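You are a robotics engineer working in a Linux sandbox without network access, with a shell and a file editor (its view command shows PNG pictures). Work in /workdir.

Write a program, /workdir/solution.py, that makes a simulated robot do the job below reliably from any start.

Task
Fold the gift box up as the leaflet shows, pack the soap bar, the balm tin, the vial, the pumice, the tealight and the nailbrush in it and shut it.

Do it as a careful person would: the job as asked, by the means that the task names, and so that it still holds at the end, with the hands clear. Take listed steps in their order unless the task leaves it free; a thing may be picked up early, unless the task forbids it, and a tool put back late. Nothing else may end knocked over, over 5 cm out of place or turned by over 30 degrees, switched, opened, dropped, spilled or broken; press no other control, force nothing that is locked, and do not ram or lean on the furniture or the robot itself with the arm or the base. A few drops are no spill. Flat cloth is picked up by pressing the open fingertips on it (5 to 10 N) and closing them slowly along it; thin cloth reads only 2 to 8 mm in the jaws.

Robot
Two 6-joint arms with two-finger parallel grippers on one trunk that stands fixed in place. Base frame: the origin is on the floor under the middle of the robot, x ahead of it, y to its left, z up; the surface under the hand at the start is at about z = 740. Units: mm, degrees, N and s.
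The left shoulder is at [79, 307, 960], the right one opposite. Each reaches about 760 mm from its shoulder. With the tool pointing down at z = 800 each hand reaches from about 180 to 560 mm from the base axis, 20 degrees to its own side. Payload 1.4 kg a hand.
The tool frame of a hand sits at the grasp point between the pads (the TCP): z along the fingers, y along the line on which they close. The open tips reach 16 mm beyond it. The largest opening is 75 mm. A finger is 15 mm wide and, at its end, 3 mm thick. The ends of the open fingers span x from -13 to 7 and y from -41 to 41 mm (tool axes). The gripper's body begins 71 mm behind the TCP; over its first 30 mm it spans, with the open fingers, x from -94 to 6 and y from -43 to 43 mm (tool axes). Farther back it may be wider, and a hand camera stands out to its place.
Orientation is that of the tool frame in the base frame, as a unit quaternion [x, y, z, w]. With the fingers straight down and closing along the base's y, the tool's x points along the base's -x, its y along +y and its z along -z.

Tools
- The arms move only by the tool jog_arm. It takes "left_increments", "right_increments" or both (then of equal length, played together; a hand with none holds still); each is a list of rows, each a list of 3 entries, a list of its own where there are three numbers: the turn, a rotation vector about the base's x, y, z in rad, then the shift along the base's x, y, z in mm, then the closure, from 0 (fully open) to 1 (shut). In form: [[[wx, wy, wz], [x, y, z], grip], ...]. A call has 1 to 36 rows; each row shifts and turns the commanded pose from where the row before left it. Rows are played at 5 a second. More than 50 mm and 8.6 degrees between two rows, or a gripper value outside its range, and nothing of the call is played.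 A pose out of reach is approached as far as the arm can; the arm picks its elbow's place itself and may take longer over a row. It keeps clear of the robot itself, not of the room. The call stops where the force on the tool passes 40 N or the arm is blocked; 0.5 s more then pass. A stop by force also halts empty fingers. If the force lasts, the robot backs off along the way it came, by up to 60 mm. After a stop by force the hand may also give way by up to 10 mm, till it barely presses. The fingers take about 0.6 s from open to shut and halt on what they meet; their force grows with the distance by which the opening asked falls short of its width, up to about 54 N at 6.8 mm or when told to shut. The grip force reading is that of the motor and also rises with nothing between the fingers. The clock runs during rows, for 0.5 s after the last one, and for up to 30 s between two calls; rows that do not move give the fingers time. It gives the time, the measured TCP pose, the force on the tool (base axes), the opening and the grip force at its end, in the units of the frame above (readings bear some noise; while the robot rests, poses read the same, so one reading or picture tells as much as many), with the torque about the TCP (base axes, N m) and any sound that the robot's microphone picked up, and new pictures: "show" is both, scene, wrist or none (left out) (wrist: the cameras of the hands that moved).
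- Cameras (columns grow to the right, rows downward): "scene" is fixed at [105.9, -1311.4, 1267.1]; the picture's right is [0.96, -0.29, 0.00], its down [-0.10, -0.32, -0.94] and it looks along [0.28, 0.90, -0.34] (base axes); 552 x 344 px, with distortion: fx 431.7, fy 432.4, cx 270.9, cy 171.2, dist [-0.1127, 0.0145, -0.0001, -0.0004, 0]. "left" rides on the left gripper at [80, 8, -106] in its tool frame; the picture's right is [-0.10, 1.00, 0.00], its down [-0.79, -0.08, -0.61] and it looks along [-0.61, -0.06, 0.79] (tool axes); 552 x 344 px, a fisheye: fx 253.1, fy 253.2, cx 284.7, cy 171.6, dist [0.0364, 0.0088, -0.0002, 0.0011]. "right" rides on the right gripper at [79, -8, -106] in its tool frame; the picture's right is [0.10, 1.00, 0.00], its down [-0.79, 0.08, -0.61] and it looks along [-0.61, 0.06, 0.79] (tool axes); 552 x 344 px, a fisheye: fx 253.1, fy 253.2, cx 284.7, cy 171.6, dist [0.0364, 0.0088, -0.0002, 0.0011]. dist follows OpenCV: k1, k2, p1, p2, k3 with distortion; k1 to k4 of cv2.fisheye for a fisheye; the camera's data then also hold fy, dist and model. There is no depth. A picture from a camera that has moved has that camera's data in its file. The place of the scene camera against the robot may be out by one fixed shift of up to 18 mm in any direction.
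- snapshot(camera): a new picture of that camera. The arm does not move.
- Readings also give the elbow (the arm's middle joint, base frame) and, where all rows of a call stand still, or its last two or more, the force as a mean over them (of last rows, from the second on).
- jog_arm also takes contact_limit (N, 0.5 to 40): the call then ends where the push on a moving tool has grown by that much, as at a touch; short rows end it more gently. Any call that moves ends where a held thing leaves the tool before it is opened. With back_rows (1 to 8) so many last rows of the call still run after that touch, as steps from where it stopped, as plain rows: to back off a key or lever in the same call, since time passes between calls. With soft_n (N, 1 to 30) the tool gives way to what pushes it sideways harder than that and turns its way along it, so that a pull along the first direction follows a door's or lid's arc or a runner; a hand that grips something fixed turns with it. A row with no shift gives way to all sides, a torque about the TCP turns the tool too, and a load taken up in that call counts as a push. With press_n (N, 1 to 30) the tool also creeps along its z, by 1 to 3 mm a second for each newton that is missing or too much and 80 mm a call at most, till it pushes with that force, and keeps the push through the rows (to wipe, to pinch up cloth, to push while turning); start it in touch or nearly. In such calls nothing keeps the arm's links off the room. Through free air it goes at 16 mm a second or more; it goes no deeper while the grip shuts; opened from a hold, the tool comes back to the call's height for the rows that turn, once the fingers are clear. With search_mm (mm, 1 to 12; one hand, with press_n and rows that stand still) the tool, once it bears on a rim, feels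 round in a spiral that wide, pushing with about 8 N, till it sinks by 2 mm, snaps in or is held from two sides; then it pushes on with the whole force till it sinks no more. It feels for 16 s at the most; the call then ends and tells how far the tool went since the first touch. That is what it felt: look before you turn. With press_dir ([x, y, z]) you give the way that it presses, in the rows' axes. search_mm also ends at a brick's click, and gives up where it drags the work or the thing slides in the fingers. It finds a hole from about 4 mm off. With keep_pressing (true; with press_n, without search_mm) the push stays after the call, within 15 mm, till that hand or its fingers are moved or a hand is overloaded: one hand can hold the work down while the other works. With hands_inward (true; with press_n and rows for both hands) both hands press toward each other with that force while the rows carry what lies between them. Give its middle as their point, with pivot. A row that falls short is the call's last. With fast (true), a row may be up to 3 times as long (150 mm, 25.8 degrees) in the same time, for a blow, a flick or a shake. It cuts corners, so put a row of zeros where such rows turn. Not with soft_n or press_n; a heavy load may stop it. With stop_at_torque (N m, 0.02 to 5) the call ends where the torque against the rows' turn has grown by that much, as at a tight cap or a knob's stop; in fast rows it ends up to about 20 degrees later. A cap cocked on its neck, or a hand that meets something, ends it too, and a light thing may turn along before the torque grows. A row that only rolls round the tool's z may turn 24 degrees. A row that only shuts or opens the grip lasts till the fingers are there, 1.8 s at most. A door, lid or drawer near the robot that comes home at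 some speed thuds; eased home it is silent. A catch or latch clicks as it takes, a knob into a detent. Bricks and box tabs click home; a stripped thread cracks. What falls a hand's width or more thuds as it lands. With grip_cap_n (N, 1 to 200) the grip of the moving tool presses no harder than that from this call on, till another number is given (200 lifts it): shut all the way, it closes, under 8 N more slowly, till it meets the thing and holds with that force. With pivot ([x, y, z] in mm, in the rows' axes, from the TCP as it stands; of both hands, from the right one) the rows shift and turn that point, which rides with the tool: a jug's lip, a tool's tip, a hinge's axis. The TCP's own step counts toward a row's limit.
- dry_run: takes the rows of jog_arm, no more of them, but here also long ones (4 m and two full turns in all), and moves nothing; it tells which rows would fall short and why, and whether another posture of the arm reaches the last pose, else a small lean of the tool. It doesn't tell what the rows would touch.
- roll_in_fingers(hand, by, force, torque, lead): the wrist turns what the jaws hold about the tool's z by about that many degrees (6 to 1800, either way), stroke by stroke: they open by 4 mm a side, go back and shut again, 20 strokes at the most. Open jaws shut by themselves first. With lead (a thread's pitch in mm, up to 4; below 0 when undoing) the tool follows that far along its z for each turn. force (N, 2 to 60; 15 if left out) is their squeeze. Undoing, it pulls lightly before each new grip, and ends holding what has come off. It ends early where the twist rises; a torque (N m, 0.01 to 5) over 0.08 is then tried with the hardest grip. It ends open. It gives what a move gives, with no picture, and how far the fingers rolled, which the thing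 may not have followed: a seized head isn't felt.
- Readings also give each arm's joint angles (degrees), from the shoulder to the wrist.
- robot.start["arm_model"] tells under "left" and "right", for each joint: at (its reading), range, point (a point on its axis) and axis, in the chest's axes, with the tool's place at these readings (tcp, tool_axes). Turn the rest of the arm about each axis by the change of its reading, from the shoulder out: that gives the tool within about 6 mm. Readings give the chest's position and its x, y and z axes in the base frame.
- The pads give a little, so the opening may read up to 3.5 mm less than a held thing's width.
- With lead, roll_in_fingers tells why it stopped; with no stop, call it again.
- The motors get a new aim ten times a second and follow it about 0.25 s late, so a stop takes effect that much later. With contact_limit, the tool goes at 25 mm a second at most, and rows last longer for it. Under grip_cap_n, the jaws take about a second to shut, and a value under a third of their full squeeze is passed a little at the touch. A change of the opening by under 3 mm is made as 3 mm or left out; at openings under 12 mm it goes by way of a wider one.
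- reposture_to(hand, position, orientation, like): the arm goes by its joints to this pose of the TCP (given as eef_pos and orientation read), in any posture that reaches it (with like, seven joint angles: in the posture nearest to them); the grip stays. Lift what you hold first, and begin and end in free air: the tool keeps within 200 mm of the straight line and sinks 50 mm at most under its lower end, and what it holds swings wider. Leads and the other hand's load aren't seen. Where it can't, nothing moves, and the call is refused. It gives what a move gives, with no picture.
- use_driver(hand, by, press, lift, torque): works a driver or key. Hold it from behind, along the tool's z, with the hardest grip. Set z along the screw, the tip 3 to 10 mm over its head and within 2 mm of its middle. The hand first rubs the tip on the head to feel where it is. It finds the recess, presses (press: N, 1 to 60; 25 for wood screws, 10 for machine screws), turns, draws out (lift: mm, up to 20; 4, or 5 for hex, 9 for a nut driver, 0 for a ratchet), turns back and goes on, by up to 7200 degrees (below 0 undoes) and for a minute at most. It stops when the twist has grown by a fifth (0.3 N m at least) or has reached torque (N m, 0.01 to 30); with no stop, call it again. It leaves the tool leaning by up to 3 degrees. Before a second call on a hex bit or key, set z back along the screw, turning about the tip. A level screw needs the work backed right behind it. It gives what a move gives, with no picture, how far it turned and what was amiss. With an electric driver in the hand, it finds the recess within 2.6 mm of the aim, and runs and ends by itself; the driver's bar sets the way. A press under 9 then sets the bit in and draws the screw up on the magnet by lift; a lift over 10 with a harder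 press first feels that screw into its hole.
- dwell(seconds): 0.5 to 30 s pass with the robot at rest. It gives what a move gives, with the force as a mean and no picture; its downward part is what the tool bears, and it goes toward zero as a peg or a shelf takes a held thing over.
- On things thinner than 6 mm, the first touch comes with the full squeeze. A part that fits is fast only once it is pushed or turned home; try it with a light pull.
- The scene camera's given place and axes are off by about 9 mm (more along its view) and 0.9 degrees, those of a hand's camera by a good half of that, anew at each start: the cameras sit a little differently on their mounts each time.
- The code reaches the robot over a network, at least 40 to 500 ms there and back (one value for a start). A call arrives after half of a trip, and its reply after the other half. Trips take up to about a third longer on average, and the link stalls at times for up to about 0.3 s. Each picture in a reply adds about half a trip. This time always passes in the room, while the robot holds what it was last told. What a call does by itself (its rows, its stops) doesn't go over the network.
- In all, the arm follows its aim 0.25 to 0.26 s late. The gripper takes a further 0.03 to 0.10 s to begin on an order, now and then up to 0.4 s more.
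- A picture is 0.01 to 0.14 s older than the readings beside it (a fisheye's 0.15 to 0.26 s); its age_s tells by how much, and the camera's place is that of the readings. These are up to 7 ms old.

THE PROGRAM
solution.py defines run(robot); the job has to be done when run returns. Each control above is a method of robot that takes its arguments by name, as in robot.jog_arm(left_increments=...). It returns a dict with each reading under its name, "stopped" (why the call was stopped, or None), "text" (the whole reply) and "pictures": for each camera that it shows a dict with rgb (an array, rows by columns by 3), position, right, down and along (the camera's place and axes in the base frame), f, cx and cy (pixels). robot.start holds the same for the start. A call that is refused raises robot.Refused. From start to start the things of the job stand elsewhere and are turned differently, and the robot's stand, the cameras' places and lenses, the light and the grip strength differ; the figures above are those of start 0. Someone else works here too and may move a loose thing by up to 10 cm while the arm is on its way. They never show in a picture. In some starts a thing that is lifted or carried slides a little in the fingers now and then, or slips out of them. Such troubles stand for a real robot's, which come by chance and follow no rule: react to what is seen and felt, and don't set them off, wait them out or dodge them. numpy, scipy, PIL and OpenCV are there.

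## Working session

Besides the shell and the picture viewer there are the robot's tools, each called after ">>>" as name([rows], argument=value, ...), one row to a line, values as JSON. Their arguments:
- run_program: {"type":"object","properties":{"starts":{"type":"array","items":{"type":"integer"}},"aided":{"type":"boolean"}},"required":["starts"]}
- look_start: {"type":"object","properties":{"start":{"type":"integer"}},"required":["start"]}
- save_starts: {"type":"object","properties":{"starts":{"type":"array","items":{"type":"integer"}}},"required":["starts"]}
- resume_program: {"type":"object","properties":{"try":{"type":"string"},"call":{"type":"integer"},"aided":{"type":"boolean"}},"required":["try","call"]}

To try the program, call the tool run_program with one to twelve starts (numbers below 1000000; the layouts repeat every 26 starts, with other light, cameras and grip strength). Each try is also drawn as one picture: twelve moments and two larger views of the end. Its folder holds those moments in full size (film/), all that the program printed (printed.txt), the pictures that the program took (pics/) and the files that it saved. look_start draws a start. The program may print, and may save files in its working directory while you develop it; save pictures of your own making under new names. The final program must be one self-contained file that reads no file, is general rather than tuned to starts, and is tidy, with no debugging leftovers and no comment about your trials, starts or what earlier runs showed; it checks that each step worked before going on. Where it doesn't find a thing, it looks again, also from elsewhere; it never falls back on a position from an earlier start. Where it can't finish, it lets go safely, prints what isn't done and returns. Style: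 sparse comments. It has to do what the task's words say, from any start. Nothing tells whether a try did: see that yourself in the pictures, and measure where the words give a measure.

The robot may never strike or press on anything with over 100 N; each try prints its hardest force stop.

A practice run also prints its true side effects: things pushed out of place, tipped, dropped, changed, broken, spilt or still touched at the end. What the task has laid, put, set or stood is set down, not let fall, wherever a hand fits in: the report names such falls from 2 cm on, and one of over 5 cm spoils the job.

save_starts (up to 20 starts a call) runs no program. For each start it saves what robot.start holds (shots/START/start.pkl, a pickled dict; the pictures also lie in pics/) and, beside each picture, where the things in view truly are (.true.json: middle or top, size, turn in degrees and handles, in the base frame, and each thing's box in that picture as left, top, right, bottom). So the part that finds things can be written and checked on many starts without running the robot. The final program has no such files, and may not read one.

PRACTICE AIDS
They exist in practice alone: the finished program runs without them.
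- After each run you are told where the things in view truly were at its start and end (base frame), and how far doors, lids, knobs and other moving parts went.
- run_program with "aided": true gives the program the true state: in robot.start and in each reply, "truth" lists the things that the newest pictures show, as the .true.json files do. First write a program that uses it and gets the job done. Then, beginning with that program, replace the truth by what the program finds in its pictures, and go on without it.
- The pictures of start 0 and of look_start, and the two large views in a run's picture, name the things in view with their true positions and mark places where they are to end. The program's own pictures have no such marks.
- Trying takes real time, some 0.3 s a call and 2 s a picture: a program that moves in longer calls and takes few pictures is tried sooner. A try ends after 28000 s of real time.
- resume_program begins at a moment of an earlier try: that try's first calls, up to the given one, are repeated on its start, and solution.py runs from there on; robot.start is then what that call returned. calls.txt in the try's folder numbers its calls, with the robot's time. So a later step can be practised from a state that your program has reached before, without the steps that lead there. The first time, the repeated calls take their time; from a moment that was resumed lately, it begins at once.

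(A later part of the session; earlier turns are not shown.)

```bash
cd /workdir; ls; wc -l src/*.py dev/*.py | tail -80; ls runs | tail -20
```

```text
dev
pics
runs
shots
solution.py
src
start0
tmp
     1 dev/e0.py
    25 dev/e1.py
    20 dev/e10.py
    36 dev/e11.py
    32 dev/e12.py
    31 dev/e2.py
    30 dev/e20.py
    34 dev/e21.py
    18 dev/e22.py
    26 dev/e3.py
    12 dev/e30.py
    34 dev/e31.py
    38 dev/e32.py
     1 dev/e33.py
    33 dev/e34.py
    18 dev/e4.py
    20 dev/e5.py
    19 dev/e6.py
    14 dev/e7.py
     9 dev/e8.py
    18 dev/e9.py
     4 dev/ed.py
    65 dev/flatfit.py
     7 dev/g1.py
    11 dev/g2.py
    20 dev/g3.py
    11 dev/g4.py
    13 dev/g5.py
    32 dev/g6.py
    18 dev/g7.py
    15 dev/g8.py
    12 dev/g9.py
     6 dev/gh.py
    60 dev/ghost.py
    45 dev/kin.py
    36 dev/lay.py
  2194 dev/lib.py
    13 dev/mont.py
    21 dev/p1.py
    22 dev/p2.py
    29 dev/p3.py
    37 dev/p4.py
    17 dev/p5.py
    27 dev/p6.py
    17 dev/p7.py
    34 dev/p8.py
    18 dev/p9.py
    52 dev/rig.py
    17 dev/sv.py
    20 dev/t1.py
    21 dev/t10.py
    15 dev/t11.py
    26 dev/t12.py
     8 dev/t13.py
    11 dev/t14.py
     9 dev/t15.py
    13 dev/t16.py
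    20 dev/t17.py
    13 dev/t18.py
    22 dev/t19.py
    17 dev/t2.py
    23 dev/t20.py
     8 dev/t21.py
    14 dev/t22.py
    17 dev/t23.py
     9 dev/t24.py
    17 dev/t25.py
    50 dev/t3.py
    41 dev/t4.py
    26 dev/t5.py
    22 dev/t6.py
    56 dev/t7.py
    41 dev/t8.py
    15 dev/t9.py
    16 dev/truth.py
    15 dev/v1.py
    25 dev/w1.py
     8 dev/w2.py
     6 dev/w3.py
  6454 total
060_start1
061_start13
061_start3
061_start5
062_start1
062_start24
062_start5
062_start7
063_start5
063_start7
064_start24
065_start24
066_start17
066_start35
066_start39
066_start59
066_start8
066_start81
067_start81
068_start59
```

```bash
cd /workdir; cat src/h_fold.py
```

```text
# ---------------------------------------------------------------- folding

TAG = {1: "L", -1: "R"}
SIDE = 49.4
# Yaw and leans of the finger that pries a side up, such that its lowest corner bears on the edge.
PRIES = ((0, 1, 30), (0, 1, 20), (-5, 4, 10), (-3, 2, 30), (-8, 6, 10), (0, 1, 12))


def grasp(name, u, v, way, flip):
    """A grip on a panel by its faces: the fingertips at the flat place (u, v), pointing along the heading way."""
    z, y = vec(cos(way), sin(way), 0), vec(0, 0, flip)
    return name, vec(u, v, CARD / 2), np.array([np.cross(y, z), y, z]).T


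def upright_grasp(name, s, u, w, lean, facing=1):
    """A grip from above on a side or an ear, w over the table, leaning toward +u, the slanted edge facing +u or -u."""
    return grasp(name + TAG[s], u, s * (104.9 + w), -s * (90 + lean), -s * facing)


def gripping(hold, shape, back=0.0, grip=None):
    name, at, R = hold
    Q, t = fold_frames(shape)[name]
    return Aim(Q @ (at - back * R[:, 2]) + t, Q @ R, TIP, grip, shape=shape)


def carried(aim, Q, about, shift=(0, 0, 0)):
    return aim._replace(at=Q @ (aim.at - about) + about + shift, R=Q @ aim.R)


def springs_to(held):
    """Where a crease comes to rest after it was held at an angle."""
    return max(0.0, 0.62 * held - 5.5)


class Folder(Surveyor):
    def arm_at(self, s):
        return self.left if s > 0 else self.right

    def shape(self, **angles):
        return {**self.angles, **angles}

    def pry(self, arm, finger):
        """Lift a flat side's edge by friction; whether the pad kept its hold."""
        def braced(aim, step):
            drag = self.pressing._replace(push=self.pressing.push - 0.3 * aim.push * (1, 1, 0))
            self.together({arm: [aim], self.holder: [drag]}, step, rest=1)

        self.move(arm, [finger(SIDE + 6, up=16), finger(SIDE + 6, up=5)], 14, rest=1)
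        self.settle(arm)
        self.move(arm, [finger(SIDE + 6, across=-0.5), finger(SIDE, along=1, across=-1), finger(SIDE, along=3, across=-2)], 3)
        braced(finger(SIDE, along=14, across=-2), 4)
        self.tell("squeezed", arm, finger(0).point)
        self.move(arm, [finger(SIDE, a, along=14, across=min(5, a / 3)) for a in np.r_[1:14:0.6, 14:39:2]], 4, rest=2)
        self.tell("pried", arm, finger(0).point)
        held = np.linalg.norm(arm.pushing(finger(0).point)) > 4
        braced(finger(SIDE + 8, up=24), 6)
        return held

    def fold_side(self, s):
        """Pry a side up a little, get a finger under it and swing it well past upright."""
        arm, name, out = self.arm_at(s), "side" + TAG[s], vec(0, s, 0)

        def finger(u, yaw, lean_u, lean_v, r, a=0, up=0, along=0, across=0):
            R, ray, normal = tool(s * yaw, lean_u, s * lean_v), out * cos(a) + UP * sin(a), UP * cos(a) - out * sin(a)
            return Aim(vec(u, s * 106.4, 0.5 + up) + r * ray, R, low_corner(R, s * 25), closure(50), across * normal - along * ray)

        def swing(lean, a, force):
            return finger(u, 0, lean, 12, 38, a, across=force)._replace(shape=self.shape(**{name: a}))

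        def flat(u, *leans):
            return [finger(u, *leans, SIDE + 8, up=62), finger(u, *leans, SIDE, along=14)]

        u, = self.choose(arm, by_cost(((0, -20, -40, -55), 0, 1)), lambda u: flat(u, *PRIES[-1]), enough=10)
        lean, = self.prepare(arm, by_cost((range(-45, 16, 5), 0, 1)), lambda lean: flat(u, *PRIES[-1]) + [swing(lean, 90, 3), swing(lean, 165, 9)],
                             [(u, -s * 28), (u, -s * 45)], 18)
        if self.angles[name] < 20:
            slants = [leans for leans in PRIES if self.rate(arm, flat(u, *leans))[0] > 2]
            if not any(self.pry(arm, partial(finger, u, *leans)) for leans in slants):
                raise Trouble("the finger slips off the side's edge")
        self.move(arm, [finger(u, 0, lean, 12, SIDE + 6, up=h) for h in (14, 1)], 8)
        self.move(arm, [finger(u, 0, lean, 12, SIDE, a, -14, 7 - a / 10, 4.2) for a in np.linspace(21, 70, 7)], 7)
        self.tell("up", arm, swing(lean, 0, 0).point)
        self.move(arm, [swing(lean, a, a / 18) for a in range(75, 166, 15)], 10)
        self.wait(6)
        self.tell("over", arm)
        bent = np.linalg.norm(arm.pushing(swing(lean, 0, 0).point)) > 7
        self.move(arm, [swing(lean, a, f) for a, f in ((145, 2), (120, 0), (95, 0), (75, 0))] + [finger(u, 0, lean, 12, 15, up=68)], 16)
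        if bent:
            self.angles.update({name: 90, "fear" + TAG[s]: -18, "bear" + TAG[s]: -18})

    def astride(self, hold, shape, width, back=0.0):
        """The grip for a shape, opened and shifted so that the panel as it stands is midway between the fingers."""
        (name, at, R), aim = hold, gripping(hold, shape, back, closure(width))
        Q, t = fold_frames(self.angles)[name]
        across = [(Q @ (at + R @ (x, 0, -h)) + t - aim.at) @ aim.R[:, 1] for x, h in ((7, 0), (-8, 0), (7, 24), (-32, 24))]
        return aim._replace(at=aim.at + aim.R[:, 1] * (max(across) + min(across)) / 2)

    def take_hold(self, holds, shape, width=60, back=42):
        """Grip panels {arm: grasp}, which brings them to the shape."""
        for arm, hold in holds.items():
            self.travel(arm, self.astride(hold, shape, width, back), alone=bool(self.other(arm).exit), rest=0)
        self.together({arm: [self.astride(hold, shape, width)] for arm, hold in holds.items()}, 10, rest=1)
        self.settle(*holds, within=3)
        self.together({arm: [self.astride(hold, shape, 24), gripping(hold, shape, grip=closure(14)), gripping(hold, shape, grip=SHUT)]
                       for arm, hold in holds.items()}, 5, rest=2)
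        for arm, hold in holds.items():
            arm.hold = gripping(hold, shape)
            arm.exit = [self.astride(hold, shape, 45), self.astride(hold, shape, 45, back)]
        for arm, hold in holds.items():
            self.tell("hold " + hold[0], arm)
            self.expect(arm, 0.8, 13, "the card")

    def hold_sides(self, arms, options, moves=lambda: ()):
        """Grip each arm's own side by the first option (u, lean, ...) that lets it carry the box through moves(...)."""
        shape = self.shape(sideL=88, sideR=88)

        def room(arm, u, lean, *rest):
            hold = upright_grasp("side", arm.side, u, 18, lean)
            aim = gripping(hold, shape, grip=SHUT)
            aims = [self.astride(hold, shape, 60, 42), aim] + [carried(aim, *move)._replace(shape=FLAT) for move in moves(*rest)]
            ears = self.gap_to_box(self.fingers(aim, closure(45)), shape, ("floor", hold[0]))
            return min(12, ears + 2, self.rate(arm, aims, least=2)[0])

        best = -np.inf, None
        for option in options:
            best = max(best, (min(room(arm, *option) for arm in arms), option), key=lambda b: b[0])
            if best[0] >= 12:
                break
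        self.note(arms[0], (max(best[0], -99), best[1], None))
        self.need(arms[0], best[0])
        self.leave(*arms)
        self.take_hold({arm: upright_grasp("side", arm.side, best[1][0], 18, best[1][1]) for arm in arms}, shape)
        self.angles.update({"side" + TAG[arm.side]: 89.0 for arm in arms})
        return best[1][2:]

    def box_gap(self, box):
        """How far the box at a place keeps from all else on the table."""
        P = rim_points(fold_frames(self.angles), RIM[::2])[0] @ rz(box[2]).T + (*box[:2], TABLE)
        balls = np.c_[P, np.zeros(len(P))]
        lying = [block for block in self.blocks.values() if block is not TRUNK and not self.in_tray(vec(*block.at, TABLE))]
        return min(gap_to_blocks(balls, lying), gap_to_blocks(balls[P[:, 2] > TABLE + 10], [TRUNK]), P[:, 0].min() - 110)

    def box_way(self, goal):
        """Places to slide the box through to a goal, or None."""
        least = min(5, self.box_gap(self.box) - 1)
        for *shift, part in by_cost(((-30, -15, 0), 0, 1), ((-30, -15, 0, 15, 30), 0, 1), ((0, 0.5, 1), 0.5, 20)):
            via = np.r_[(self.box + goal)[:2] / 2 + shift, self.box[2] + part * (goal - self.box)[2]]
            way = [*np.linspace(self.box, via, 5)[1:], *np.linspace(via, goal, 5)[1:]]
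            if all(self.box_gap(box) > least for box in way):
                return way

    def slide_box(self, way):
        moves = [(rz(box[2] - self.box[2]), np.zeros(3), self.to_box(vec(*box[:2], TABLE))[0]) for box in way]
        arms = list(self.arms.values())
        self.hold_sides(arms, by_cost(((-20, 0), 0, 0.5), ((-40, -25, -10, 5), -10, 1)), lambda: moves[1::2])
        self.together({arm: [carried(arm.hold, *move) for move in moves] for arm in arms}, 8, rest=2)
        self.box = way[-1]
        self.settle(*arms)
        self.leave(*arms)

    def make_room(self, x, steps, enough, slack):
        """Slide the box toward x ahead, in the middle, till one of the steps has room; gives that step and whether the box moved."""
        def cost(box):
            return np.linalg.norm((box - (x, 0, 0)) * (1, 0.4, 2))

        grid = by_cost((x + np.arange(-40, 41, 5), x, 1), (range(-180, 181, 10), 0, 0.4), (range(-20, 21, 5), 0, 2))
        free = (box for box in grid if self.box_gap(box) > 6 and self.box_way(box))
        first, tried, best = next(free, self.box), [], (-np.inf, None, None)
        for box in chain([self.box] if cost(self.box) < cost(first) + slack else [], [first], free, [self.box]):
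            if len(tried) < 12 and all(np.abs((box - other) / (9, 25, 4)).max() > 1 for other in tried) or box is self.box:
                tried.append(box)
                for step in steps:
                    best = max(best, (self.rehearse(step, box), box, step), key=lambda b: b[0])
                    self.tell(f"rehearsed {box} {best[0]:.0f}")
                    if best[0] >= enough:
                        break
            if best[0] >= enough or len(tried) >= 12:
                break
        room, box, step = best
        if step is None:
            raise Trouble("there is no place on the table where the hands have room")
        moved = box is not self.box
        if moved:
            self.slide_box(self.box_way(box))
        return step, moved

    def tilt(self, e):
        """With both sides in the hands, rock the tray over its front (e = -1) or back crease, so the table bends that wall."""
        def move(a, ahead):
            return ry(e * a), vec(e * 76.6, 0, CARD / 2), vec(np.interp(a, (5, 50), (0, ahead)), 0, 0)

        if e < 0:
            options = by_cost(((-15, 0, 15), 0, 0.2), ((0, 10, 20), 10, 0.3), ((55, 65, 70, 75), 75, 2), ((40, 70, 100), 40, 0.1))
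        else:
            options = by_cost(((-15, 0, 15), 0, 0.2), ((-45, -35, -25), -30, 0.3), ((32, 36, 40, 44), 42, 2), ((0,), 0, 0))
        arms = list(self.arms.values())
        top, ahead = self.hold_sides(arms, options, lambda top, ahead: [move(a, ahead) for a in np.linspace(0, top, 4)[1:]])
        angles = np.linspace(0, top, 7)
        self.together({arm: [carried(arm.hold, *move(a, ahead))._replace(push=-1.5 * UP) for a in angles[1:]] for arm in arms}, 5)
        self.wait(5)
        self.tell("tilted", self.right)
        self.together({arm: [carried(arm.hold, *move(a, ahead)) for a in angles[-2::-1]] for arm in arms}, 6, rest=2)
        self.angles["front" if e < 0 else "back"] = springs_to(top)
        self.leave(*arms)

    def fold_ear(self, s, e, most, end):
        """Turn an ear in by strokes of the wrist, far enough that it springs back to the angle end."""
        arm, name = self.arm_at(s), ("fear" if e < 0 else "bear")
        others = self.balls(self.other(arm))

        def shape(a):
            return self.shape(**{name + TAG[s]: a, "side" + TAG[s]: 88})

        def hold(facing, lean):
            return upright_grasp(name, s, e * (73.2 + (32 if facing == e else 46)), 32, e * lean, facing)

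        def opening(a):
            return 50 if a > 70 else 65

        def stroke(facing, lean):
            """The first and last angle in reach."""
            g, start = hold(facing, lean), self.angles[name + TAG[s]]

            def fits(a, *backs):
                aims = [self.astride(g, shape(a), opening(a), back) for back in backs] + [gripping(g, shape(a), grip=SHUT)]
                return self.rate(arm, aims, others, least=4)[0] > 4

            first = last = next((a for a in start + np.arange(0, 31, 5) if fits(a, 32, 0)), None)
            while last is not None and last < most and fits(min(most, last + 5)):
                last = min(most, last + 5)
            return (-1 if first is None else last - 0.1 * abs(lean) - 0.1 * (first - start)), first, last, facing, lean

        for _ in range(3):
            score, first, last, *option = max(stroke(facing, lean) for facing in (e, -e) for lean in (0, -12, 12))
            self.note(arm, (score, (first or 0, last or 0, *option), None))
            if score < self.angles[name + TAG[s]] + 20:
                break
            g = hold(*option)
            self.take_hold({arm: g}, shape(first), opening(first), 32)
            self.tell("ear", arm)
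            self.move(arm, [gripping(g, shape(a)) for a in np.linspace(first, last, 2 + int((last - first) / 12))[1:]], 6)
            self.wait(5 if last > most - 8 else 2)
            self.tell("held", arm)
            self.expect(arm, 0.8, 6, "the ear")
            rest = max(first, min(end, springs_to(last) + 6))
            self.move(arm, [gripping(g, shape(a)) for a in np.linspace(last, rest, 6)[1:]], 6)
            self.angles[name + TAG[s]] = min(end, springs_to(last))
            arm.exit = [self.astride(g, shape(rest), 32, back) for back in (0, 32)]
            self.leave(arm)
            self.tell("off")
            if last > most - 8:
                return
        raise Trouble("an ear is out of reach")

    def roll_front(self, arm):
        """Push the front wall up, then roll the inner wall over the ears between the fingers."""
        def axes(lean_u, lean_v):
            R = tool(-90 * arm.side, lean_u, arm.side * lean_v)
            return R, np.sign(R[0, 1])

        def raising(a, f, v, lean_u, lean_v, gap=0):
            (R, inward), shape = axes(lean_u * max(0, 1 - a / 90), lean_v), self.shape(front=a)
            at = on_panel(shape, "inner", -180.5, v, 0.5) - (gap, 0, 0)
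            return Aim(at, R, vec(-0.5, inward * 5.3, 3), SHUT, f * vec(cos(15), 0, sin(15)), shape)

        def jaws(outer, inner, w, push, v, lean_u, lean_v):
            R, inward = axes(0, lean_v)
            width = max(0, inner - outer)
            return Aim(vec(inner, v, w), R, low_corner(R, inward * (width / 2 + 1e-3)), closure(width), push)

        def rolling(a, f, *option):
            top = np.clip(a - 12, a / 2, 90)
            shape = self.shape(front=90, top=top, inner=a - top)
            Q, t = fold_frames(shape)["inner"]
            u, _, w = Q @ vec(-166, 0, 0) + t - (np.interp(a, (80, 100), (3, 0)), 0, 0)
            return jaws(np.interp(a, (30, 75), (-82, -89)), u, w, f * vec(max(0, Q[0, 2]), 0, Q[2, 2]), *option)._replace(shape=shape)

        start = self.angles["front"]

        def outline(*option):
            outside = raising(start, 0, *option, gap=8)
            return [outside._replace(at=outside.at + 25 * UP), outside, raising(60, 3, *option),
                    rolling(10, 5, *option), rolling(90, 7, *option), rolling(170, 7, *option)]

        options = by_cost((arm.side * vec(20, 40, 59), 50 * arm.side, 0.2), ((-10, 0, 10, 22), -10, 1), ((0, 12), 0, 1))
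        option = self.prepare(arm, options, outline, [(20, -arm.side * 45), (45, -arm.side * 60)], 18)
        self.move(arm, outline(*option)[1:2] + [raising(start, 0, *option)], 8)
        self.move(arm, [raising(a, 3.5 - a / 60, *option) for a in np.linspace(start + 5, 90, 7)], 7, rest=2)
        self.tell("front up", arm)
        self.move(arm, [rolling(a, 4.5, *option) for a in range(15, 106, 15)], 5)
        self.tell("rolling", arm, rolling(105, 0, *option).point)
        self.insist(arm, [jaws(outer, -35, w, -f * UP, *option) for outer, w, f in ((-87, 32, 7), (-81, 19, 8), (-78.5, 8, 8), (-78.5, 8, 2))], 5, rest=1)
        self.tell(f"rolled w{arm.width:.1f}", arm)
        for inner in (-46, -58):
            self.insist(arm, [jaws(-78.3, inner, 7, -2 * UP, *option)], 3, rest=2)
            self.tell(f"closing w{arm.width:.1f}", arm)
        pinch = jaws(-73.3, -73.3, 7, 0 * UP, *option)
        self.insist(arm, [pinch], 3, rest=3)
        self.tell(f"pinched w{arm.width:.1f}", arm)
        self.expect(arm, 5.5, 12, "the doubled wall")
        self.angles.update(front=90, top=90, inner=90, sideL=90, sideR=90, fearL=90, fearR=90)
        self.lock_front(arm, pinch._replace(point=pinch.point * (1, 0, 1)))

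    def lock_front(self, arm, pinch):
        """While one hand pinches the rolled wall, the other presses it down till its tabs click into the floor."""
        other, clicks = self.other(arm), self.clicks

        def aims(v, yaw, lean):
            R, at = tool(other.side * yaw, 0, other.side * lean), vec(-71.5, other.side * v, 52)
            return [Aim(at + 40 * UP, R, TIP, SHUT), Aim(at + 7 * UP, R), Aim(at, R, push=-3 * UP), Aim(at, R, push=-20 * UP)]

        options = by_cost(((40, 60, 80), 60, 0.3), ((-50, -25, 0, 25, 50), 0, 0.4), ((5, 15, 25, 35), 10, 0.8))
        down = aims(*self.choose(other, options, aims, enough=10, avoid=self.balls(arm, grip=closure(20))))
        self.travel(other, down[0], alone=True)
        self.move(other, down[1:2], 10, rest=1)
        self.settle(other)
        self.move(other, down[2:], 4, rest=1)
        self.tell("pressed", other)
        for grip, cap in ((SHUT, 7), (closure(16), 7), (SHUT, 25), (SHUT, 7), (closure(16), 7), (SHUT, 200), (SHUT, 7)):
            if self.robot and self.clicks > clicks and cap > 7:
                break
            self.insist(arm, [pinch._replace(grip=grip)], 3, rest=5, grip_cap_n=cap)
            self.tell(f"eased w{arm.width:.1f}", other)
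        self.move(arm, [pinch._replace(grip=closure(36))], rest=2, grip_cap_n=200)
        self.tell("open", other)
        self.move(other, down[2::-1], 8)
        if self.robot and self.clicks == clicks:
            raise Trouble("the front wall's tabs do not click")
        self.move(arm, [pinch._replace(at=pinch.at + 60 * UP, grip=None)], 14)

    def hold_wall(self, arm, avoid, shapes, force=5):
        """Grip the front wall or the hand's own side, clear of the other arm's sweep, and bear down on it."""
        def hold(wall, along, lean):
            if wall:
                return upright_grasp("side", arm.side, along, 20, -lean)
            name, at, R = grasp("front", -76.6 - 20, -arm.side * along, -arm.side * lean, arm.side)
            return name, at + (0, 0, 3.3), R

        def aims(*option):
            g = hold(*option)
            fingers = self.fingers(gripping(g, self.angles), closure(45))
            held = ("floor", g[0]) if option[0] else ("floor", "front", "top", "inner", "fearL", "fearR")
            clear = min(self.gap_to_box(fingers, shape, held) for shape in shapes) > 6
            return [gripping(g, self.angles, 44 / cos(option[2]), closure(45)), gripping(g, self.angles, 0, SHUT)] if clear else []

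        options = by_cost(((0, 1), 1, 5), ((-75, -60, -45, -30, -15), -45, 0.3), ((0, 15, 30, 45, 55), 15, 0.6))
        best = max(((min(room, 14), -k, o) for k, o in enumerate(options)
                    for room in [self.rate(arm, aims(*o), avoid, shapes, 2)[0]]), key=lambda b: b[:2])
        self.note(arm, (best[0], best[2], None))
        self.need(arm, best[0])
        self.take_hold({arm: hold(*best[2])}, self.angles, 45, 44 / cos(best[2][2]))
        self.move(arm, [arm.hold._replace(push=-force * UP)])
        arm.exit.insert(0, arm.hold)

    def raise_lid(self, arm):
        """Slip the fingers under a wing from the side and swing the back wall and the lid up."""
        s, name = arm.side, "wing" + TAG[arm.side]

        def push(a, f, yaw, lean_u, lean_v, out=0):
            lid = np.interp(a, (0, 98, 135), (0, 8, 45))
            shape, R = self.shape(back=a - lid, lid=lid), tool(s * yaw, lean_u, s * lean_v)
            Q, t = fold_frames(shape)[name]
            at = Q @ vec(205, s * 126, 0) + t
            X = (at + FINGER_SKIN @ R.T - t) @ Q
            at = at - Q[:, 2] * X[outside(name, X[:, :2]) < 0, 2].max() + (0, s * out, 0)
            return Aim(np.maximum(at, (0, -np.inf, 5)), R, TIP, SHUT, f * (Q[:, 2] - vec(0, s * max(0, cos(a)), 0)), shape)

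        start = self.angles["back"] + self.angles["lid"]

        def outline(*pose):
            under = push(start - 5, 0, *pose, out=28)
            return [under._replace(at=under.at + (0, s * 12, 50), shape=None), under._replace(shape=None),
                    *[push(a, 1.5, *pose) for a in (start, 60, 90, 126)]]

        pose = self.choose(arm, by_cost((range(-60, 41, 20), 0, 0.3), ((-15, 0, 15), 0, 1), ((35, 45, 55), 45, 1)), outline)
        aims = outline(*pose)
        self.note(arm, (self.rate(arm, aims)[0], pose, None))
        self.leave(arm)
        self.travel(arm, aims[0])
        self.hold_wall(self.other(arm), self.rate(arm, aims)[1], [aim.shape for aim in aims[2:]])
        self.move(arm, [aims[1]._replace(at=aims[1].at + 12 * UP)], 12, rest=1)
        self.settle(arm)
        self.move(arm, [aims[1], push(start - 5, 0, *pose)], 4)
        self.tell("under", arm)
        self.move(arm, [push(a, 2.5, *pose) for a in np.linspace(start + 10, 126, 10)], 9)
        self.wait(10)
        self.tell("lid", arm)
        self.move(arm, [push(a, 0, *pose) for a in (110, 90, 70, 50)] + [push(50, 0, *pose, out=45)], 14)
        self.angles.update(back=44, lid=12)
        self.tell("off")

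    def hooking(self, hold, depth, shape):
        """Come down astride a panel of the leaning lid, draw it up to the shape with the rear finger, and grip it."""
        end, aims = gripping(hold, shape, grip=SHUT), []
        for t in np.linspace(0, 1, 5):
            now = gripping(hold, {n: a + t * (shape[n] - a) for n, a in self.angles.items()})
            width, at = 56 - 32 * t, now.at + depth * (end.R - now.R)[:, 2]
            aims.append(now._replace(at=at, R=end.R, point=TIP + (0, np.sign(end.R[0, 1]) * width / 2, 0), grip=closure(width)))
        behind = aims[0]._replace(at=aims[0].at + (14, 0, 0))
        return [behind._replace(at=behind.at + (depth + 22) * UP), behind, *aims[1:], end._replace(grip=closure(14)), end]

    def turn_lid_panel(self, arm, options, make):
        """Grip a wing or the flap and carry it through shapes, while the other hand holds the tray."""
        def outline(*option):
            hold, depth, shapes = make(*option)
            return self.hooking(hold, depth, shapes[0]) + [gripping(hold, shape, grip=SHUT) for shape in shapes[1:]]

        option = self.choose(arm, options, outline, enough=9)
        (hold, depth, shapes), aims = make(*option), outline(*option)
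        self.note(arm, (self.rate(arm, aims)[0], option, None))
        self.leave(self.other(arm))
        self.travel(arm, aims[0])
        self.hold_wall(self.other(arm), self.rate(arm, aims)[1], [shapes[0], shapes[-1]])
        self.move(arm, aims[1:2], 10, rest=1)
        self.move(arm, aims[2:8], 8, rest=2)
        self.tell("caught", arm)
        self.expect(arm, 0.8, 6, "the card")
        self.move(arm, aims[8:], 6)
        self.wait(5)
        self.tell("held", arm)
        self.expect(arm, 0.8, 6, "the card")
        name = hold[0]
        self.angles[name] = springs_to(shapes[-1][name])
        loose = {**shapes[-1], name: self.angles[name] + 4}
        self.move(arm, [gripping(hold, {**loose, name: a}) for a in np.linspace(shapes[-1][name], loose[name], 5)[1:]], 6)
        self.move(arm, [gripping(hold, loose, grip=closure(24))], rest=2)
        end = gripping(hold, self.angles)._replace(R=gripping(hold, loose).R)
        arm.exit = [end._replace(grip=closure(34)), end._replace(at=end.at - 45 * end.R[:, 2])]
        self.leave(arm)
        self.tell("off")

    def fold_wing(self, s):
        name = "wing" + TAG[s]

        def make(tilt, lid):
            shapes = [self.shape(**{name: a}, back=80, lid=lid) for a in np.linspace(0, 146, 9)]
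            return grasp(name, 234, s * 130, 180 + s * tilt, -s), 18, shapes

        self.turn_lid_panel(self.arm_at(s), by_cost(((32, 40, 48), 40, 1), ((10, 20, 30), 15, 0.5)), make)

    def bend_flap(self, arm):
        def make(top, v, tilt, flip, first, last):
            path = np.linspace((min(85, first - 18), max(18, first - 85), 0), (last - 8, 8, top), 9)
            shapes = [self.shape(back=back, lid=lid, flap=flap) for back, lid, flap in path]
            return grasp("flap", 284, arm.side * v, 180 + arm.side * tilt, flip), 26, shapes

        self.turn_lid_panel(arm, by_cost(((115, 125, 135), 135, 3), ((0, 35), 35, 0.1), ((-15, 0, 15), 0, 0.3), ((-1, 1), 0, 0),
                                         ((95, 105, 115), 105, 0.4), ((38, 48, 58), 52, 0.6)), make)

    def shut_lid(self, arm):
        """Draw the lid over with one finger, pinch the flap in with the other, and press the lid home."""
        start, s = min(165, self.angles["back"] + self.angles["lid"]), arm.side
        upright = start + 1, min(157, start + 1.22 * (90 - self.angles["back"]))

        def push(a, f, v, slant, width=60, gap=0, slope=None):
            back = np.interp(a, (start, max(upright)), (self.angles["back"], 90))
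            shape = self.shape(back=back, lid=a - back)
            Q, t = fold_frames(shape)["lid"]
            slope = slope or np.interp(a, (60, 90, 103, 142, 157, 170), (62, 52, 40, 38, 66, 53))
            R = ry(slope) @ rz(-s * slant * np.interp(a, (142, 157), (1, 0))) @ np.array([(0, s, 0), (0, 0, s), (1, 0, 0)]).T
            over = np.interp(a, (103, 142), (16, 26))
            point, u = (vec(-0.5, s * width / 2, 16 - over), 270.5) if a < 142 else (vec(-0.5, s * width / 2, 16), 270.5 - over)
            down = np.interp(a, (start, start + 30, start + 45), (0.5, 1, 3)) * np.interp(a, (120, 150), (1, 0)) * (gap == 0)
            return Aim(Q @ vec(u, s * v, 0) + t + R @ (0, s * min(8, gap), min(0, 8 - gap)), R, point, closure(width), f * Q[:, 2] - down * Q[:, 0], shape)

        held = np.linspace(start, np.clip(start + 40, 105, 125), 7) if start < 120 else [start]
        free = [a for a in (112, 122, 132, 142, 150, 157) if a > held[-1] + 3]
        tuck = max(start, 157)

        def outline(*option):
            return [push(start, 0, *option, gap=60), *[push(a, 2, *option) for a in (*held, *free[-3::2])],
                    push(169, 3, *option, 20), push(180, 15, *option, slope=86)]

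        def behind(aim):
            p, R = self.to_box(*arm.pose())
            return (p + R @ aim.point - aim.at)[2] if self.robot else 0

        option = self.choose(arm, by_cost(((15, 30, 45), 35, 0.3), ((0, 15, 30), 15, 0.5)), outline)
        aims = outline(*option)
        self.note(arm, (self.rate(arm, aims)[0], option, None))
        self.travel(arm, aims[0])
        if len(held) > 1:
            self.hold_wall(self.other(arm), self.rate(arm, aims[:len(held) + 1])[1], [aims[1].shape, aims[len(held)].shape])
        self.move(arm, [push(start, 0, *option, gap=8)], 9)
        self.move(arm, [push(start, 0, *option)], 4, rest=1)
        self.tell("on", arm, aims[1].point)
        self.move(arm, [push(a, min(1.5, (a - start) / 15), *option) for a in held], 7, rest=1)
        self.tell("drawn", arm, aims[len(held)].point)
        self.angles = aims[len(held)].shape
        self.park(self.other(arm))
        self.move(arm, [push(a, 1.8, *option) for a in free], 5, rest=2)
        for _ in range(3):
            pinch = push(tuck, 1.5, *option, 19)
            self.tell("over", arm, push(tuck, 1.5, *option).point)
            self.insist(arm, [push(tuck, 1.5, *option, 34)._replace(push=vec(0.5, 0, -1.5)), pinch._replace(grip=closure(18))], 4, rest=3, grip_cap_n=25)
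            self.tell("pinched", arm, pinch.point)
            low = push(169, 2, *option, 19)._replace(grip=closure(18))
            self.insist(arm, [push(163, 2, *option, 19)._replace(grip=closure(18)), low], 4, rest=2)
            self.tell(f"low {behind(low):.0f}", arm, pinch.point)
            if behind(low) < 6:
                break
            self.insist(arm, [push(tuck - 4, 1, *option, 19)._replace(grip=closure(18)), push(tuck, 1.5, *option)], 5, rest=2)
        else:
            raise Trouble("the flap catches on the front wall")
        for a, f, width, slope in ((170, 2.5, 34, 72), (171, 2.5, 60, 86), (176, 3, 60, 86), (180, 5, 60, 86), (180, 14, 60, 86)):
            aim = push(a, f, *option, width, slope=slope)
            self.insist(arm, [aim], 5, rest=2, grip_cap_n=200)
            self.tell(f"{a} {f} {behind(aim):.0f}", arm, aim.point)
            if behind(aim) > 12:
                raise Trouble("the lid does not go down")
        self.wait(5)
        self.angles.update(back=90, lid=90)
        self.move(arm, [push(180, 0, *option, gap=h, slope=86) for h in (0, 20, 70)], 5)
        self.tell("off", arm, aim.point)

    def tell(self, *a):
        pass
```

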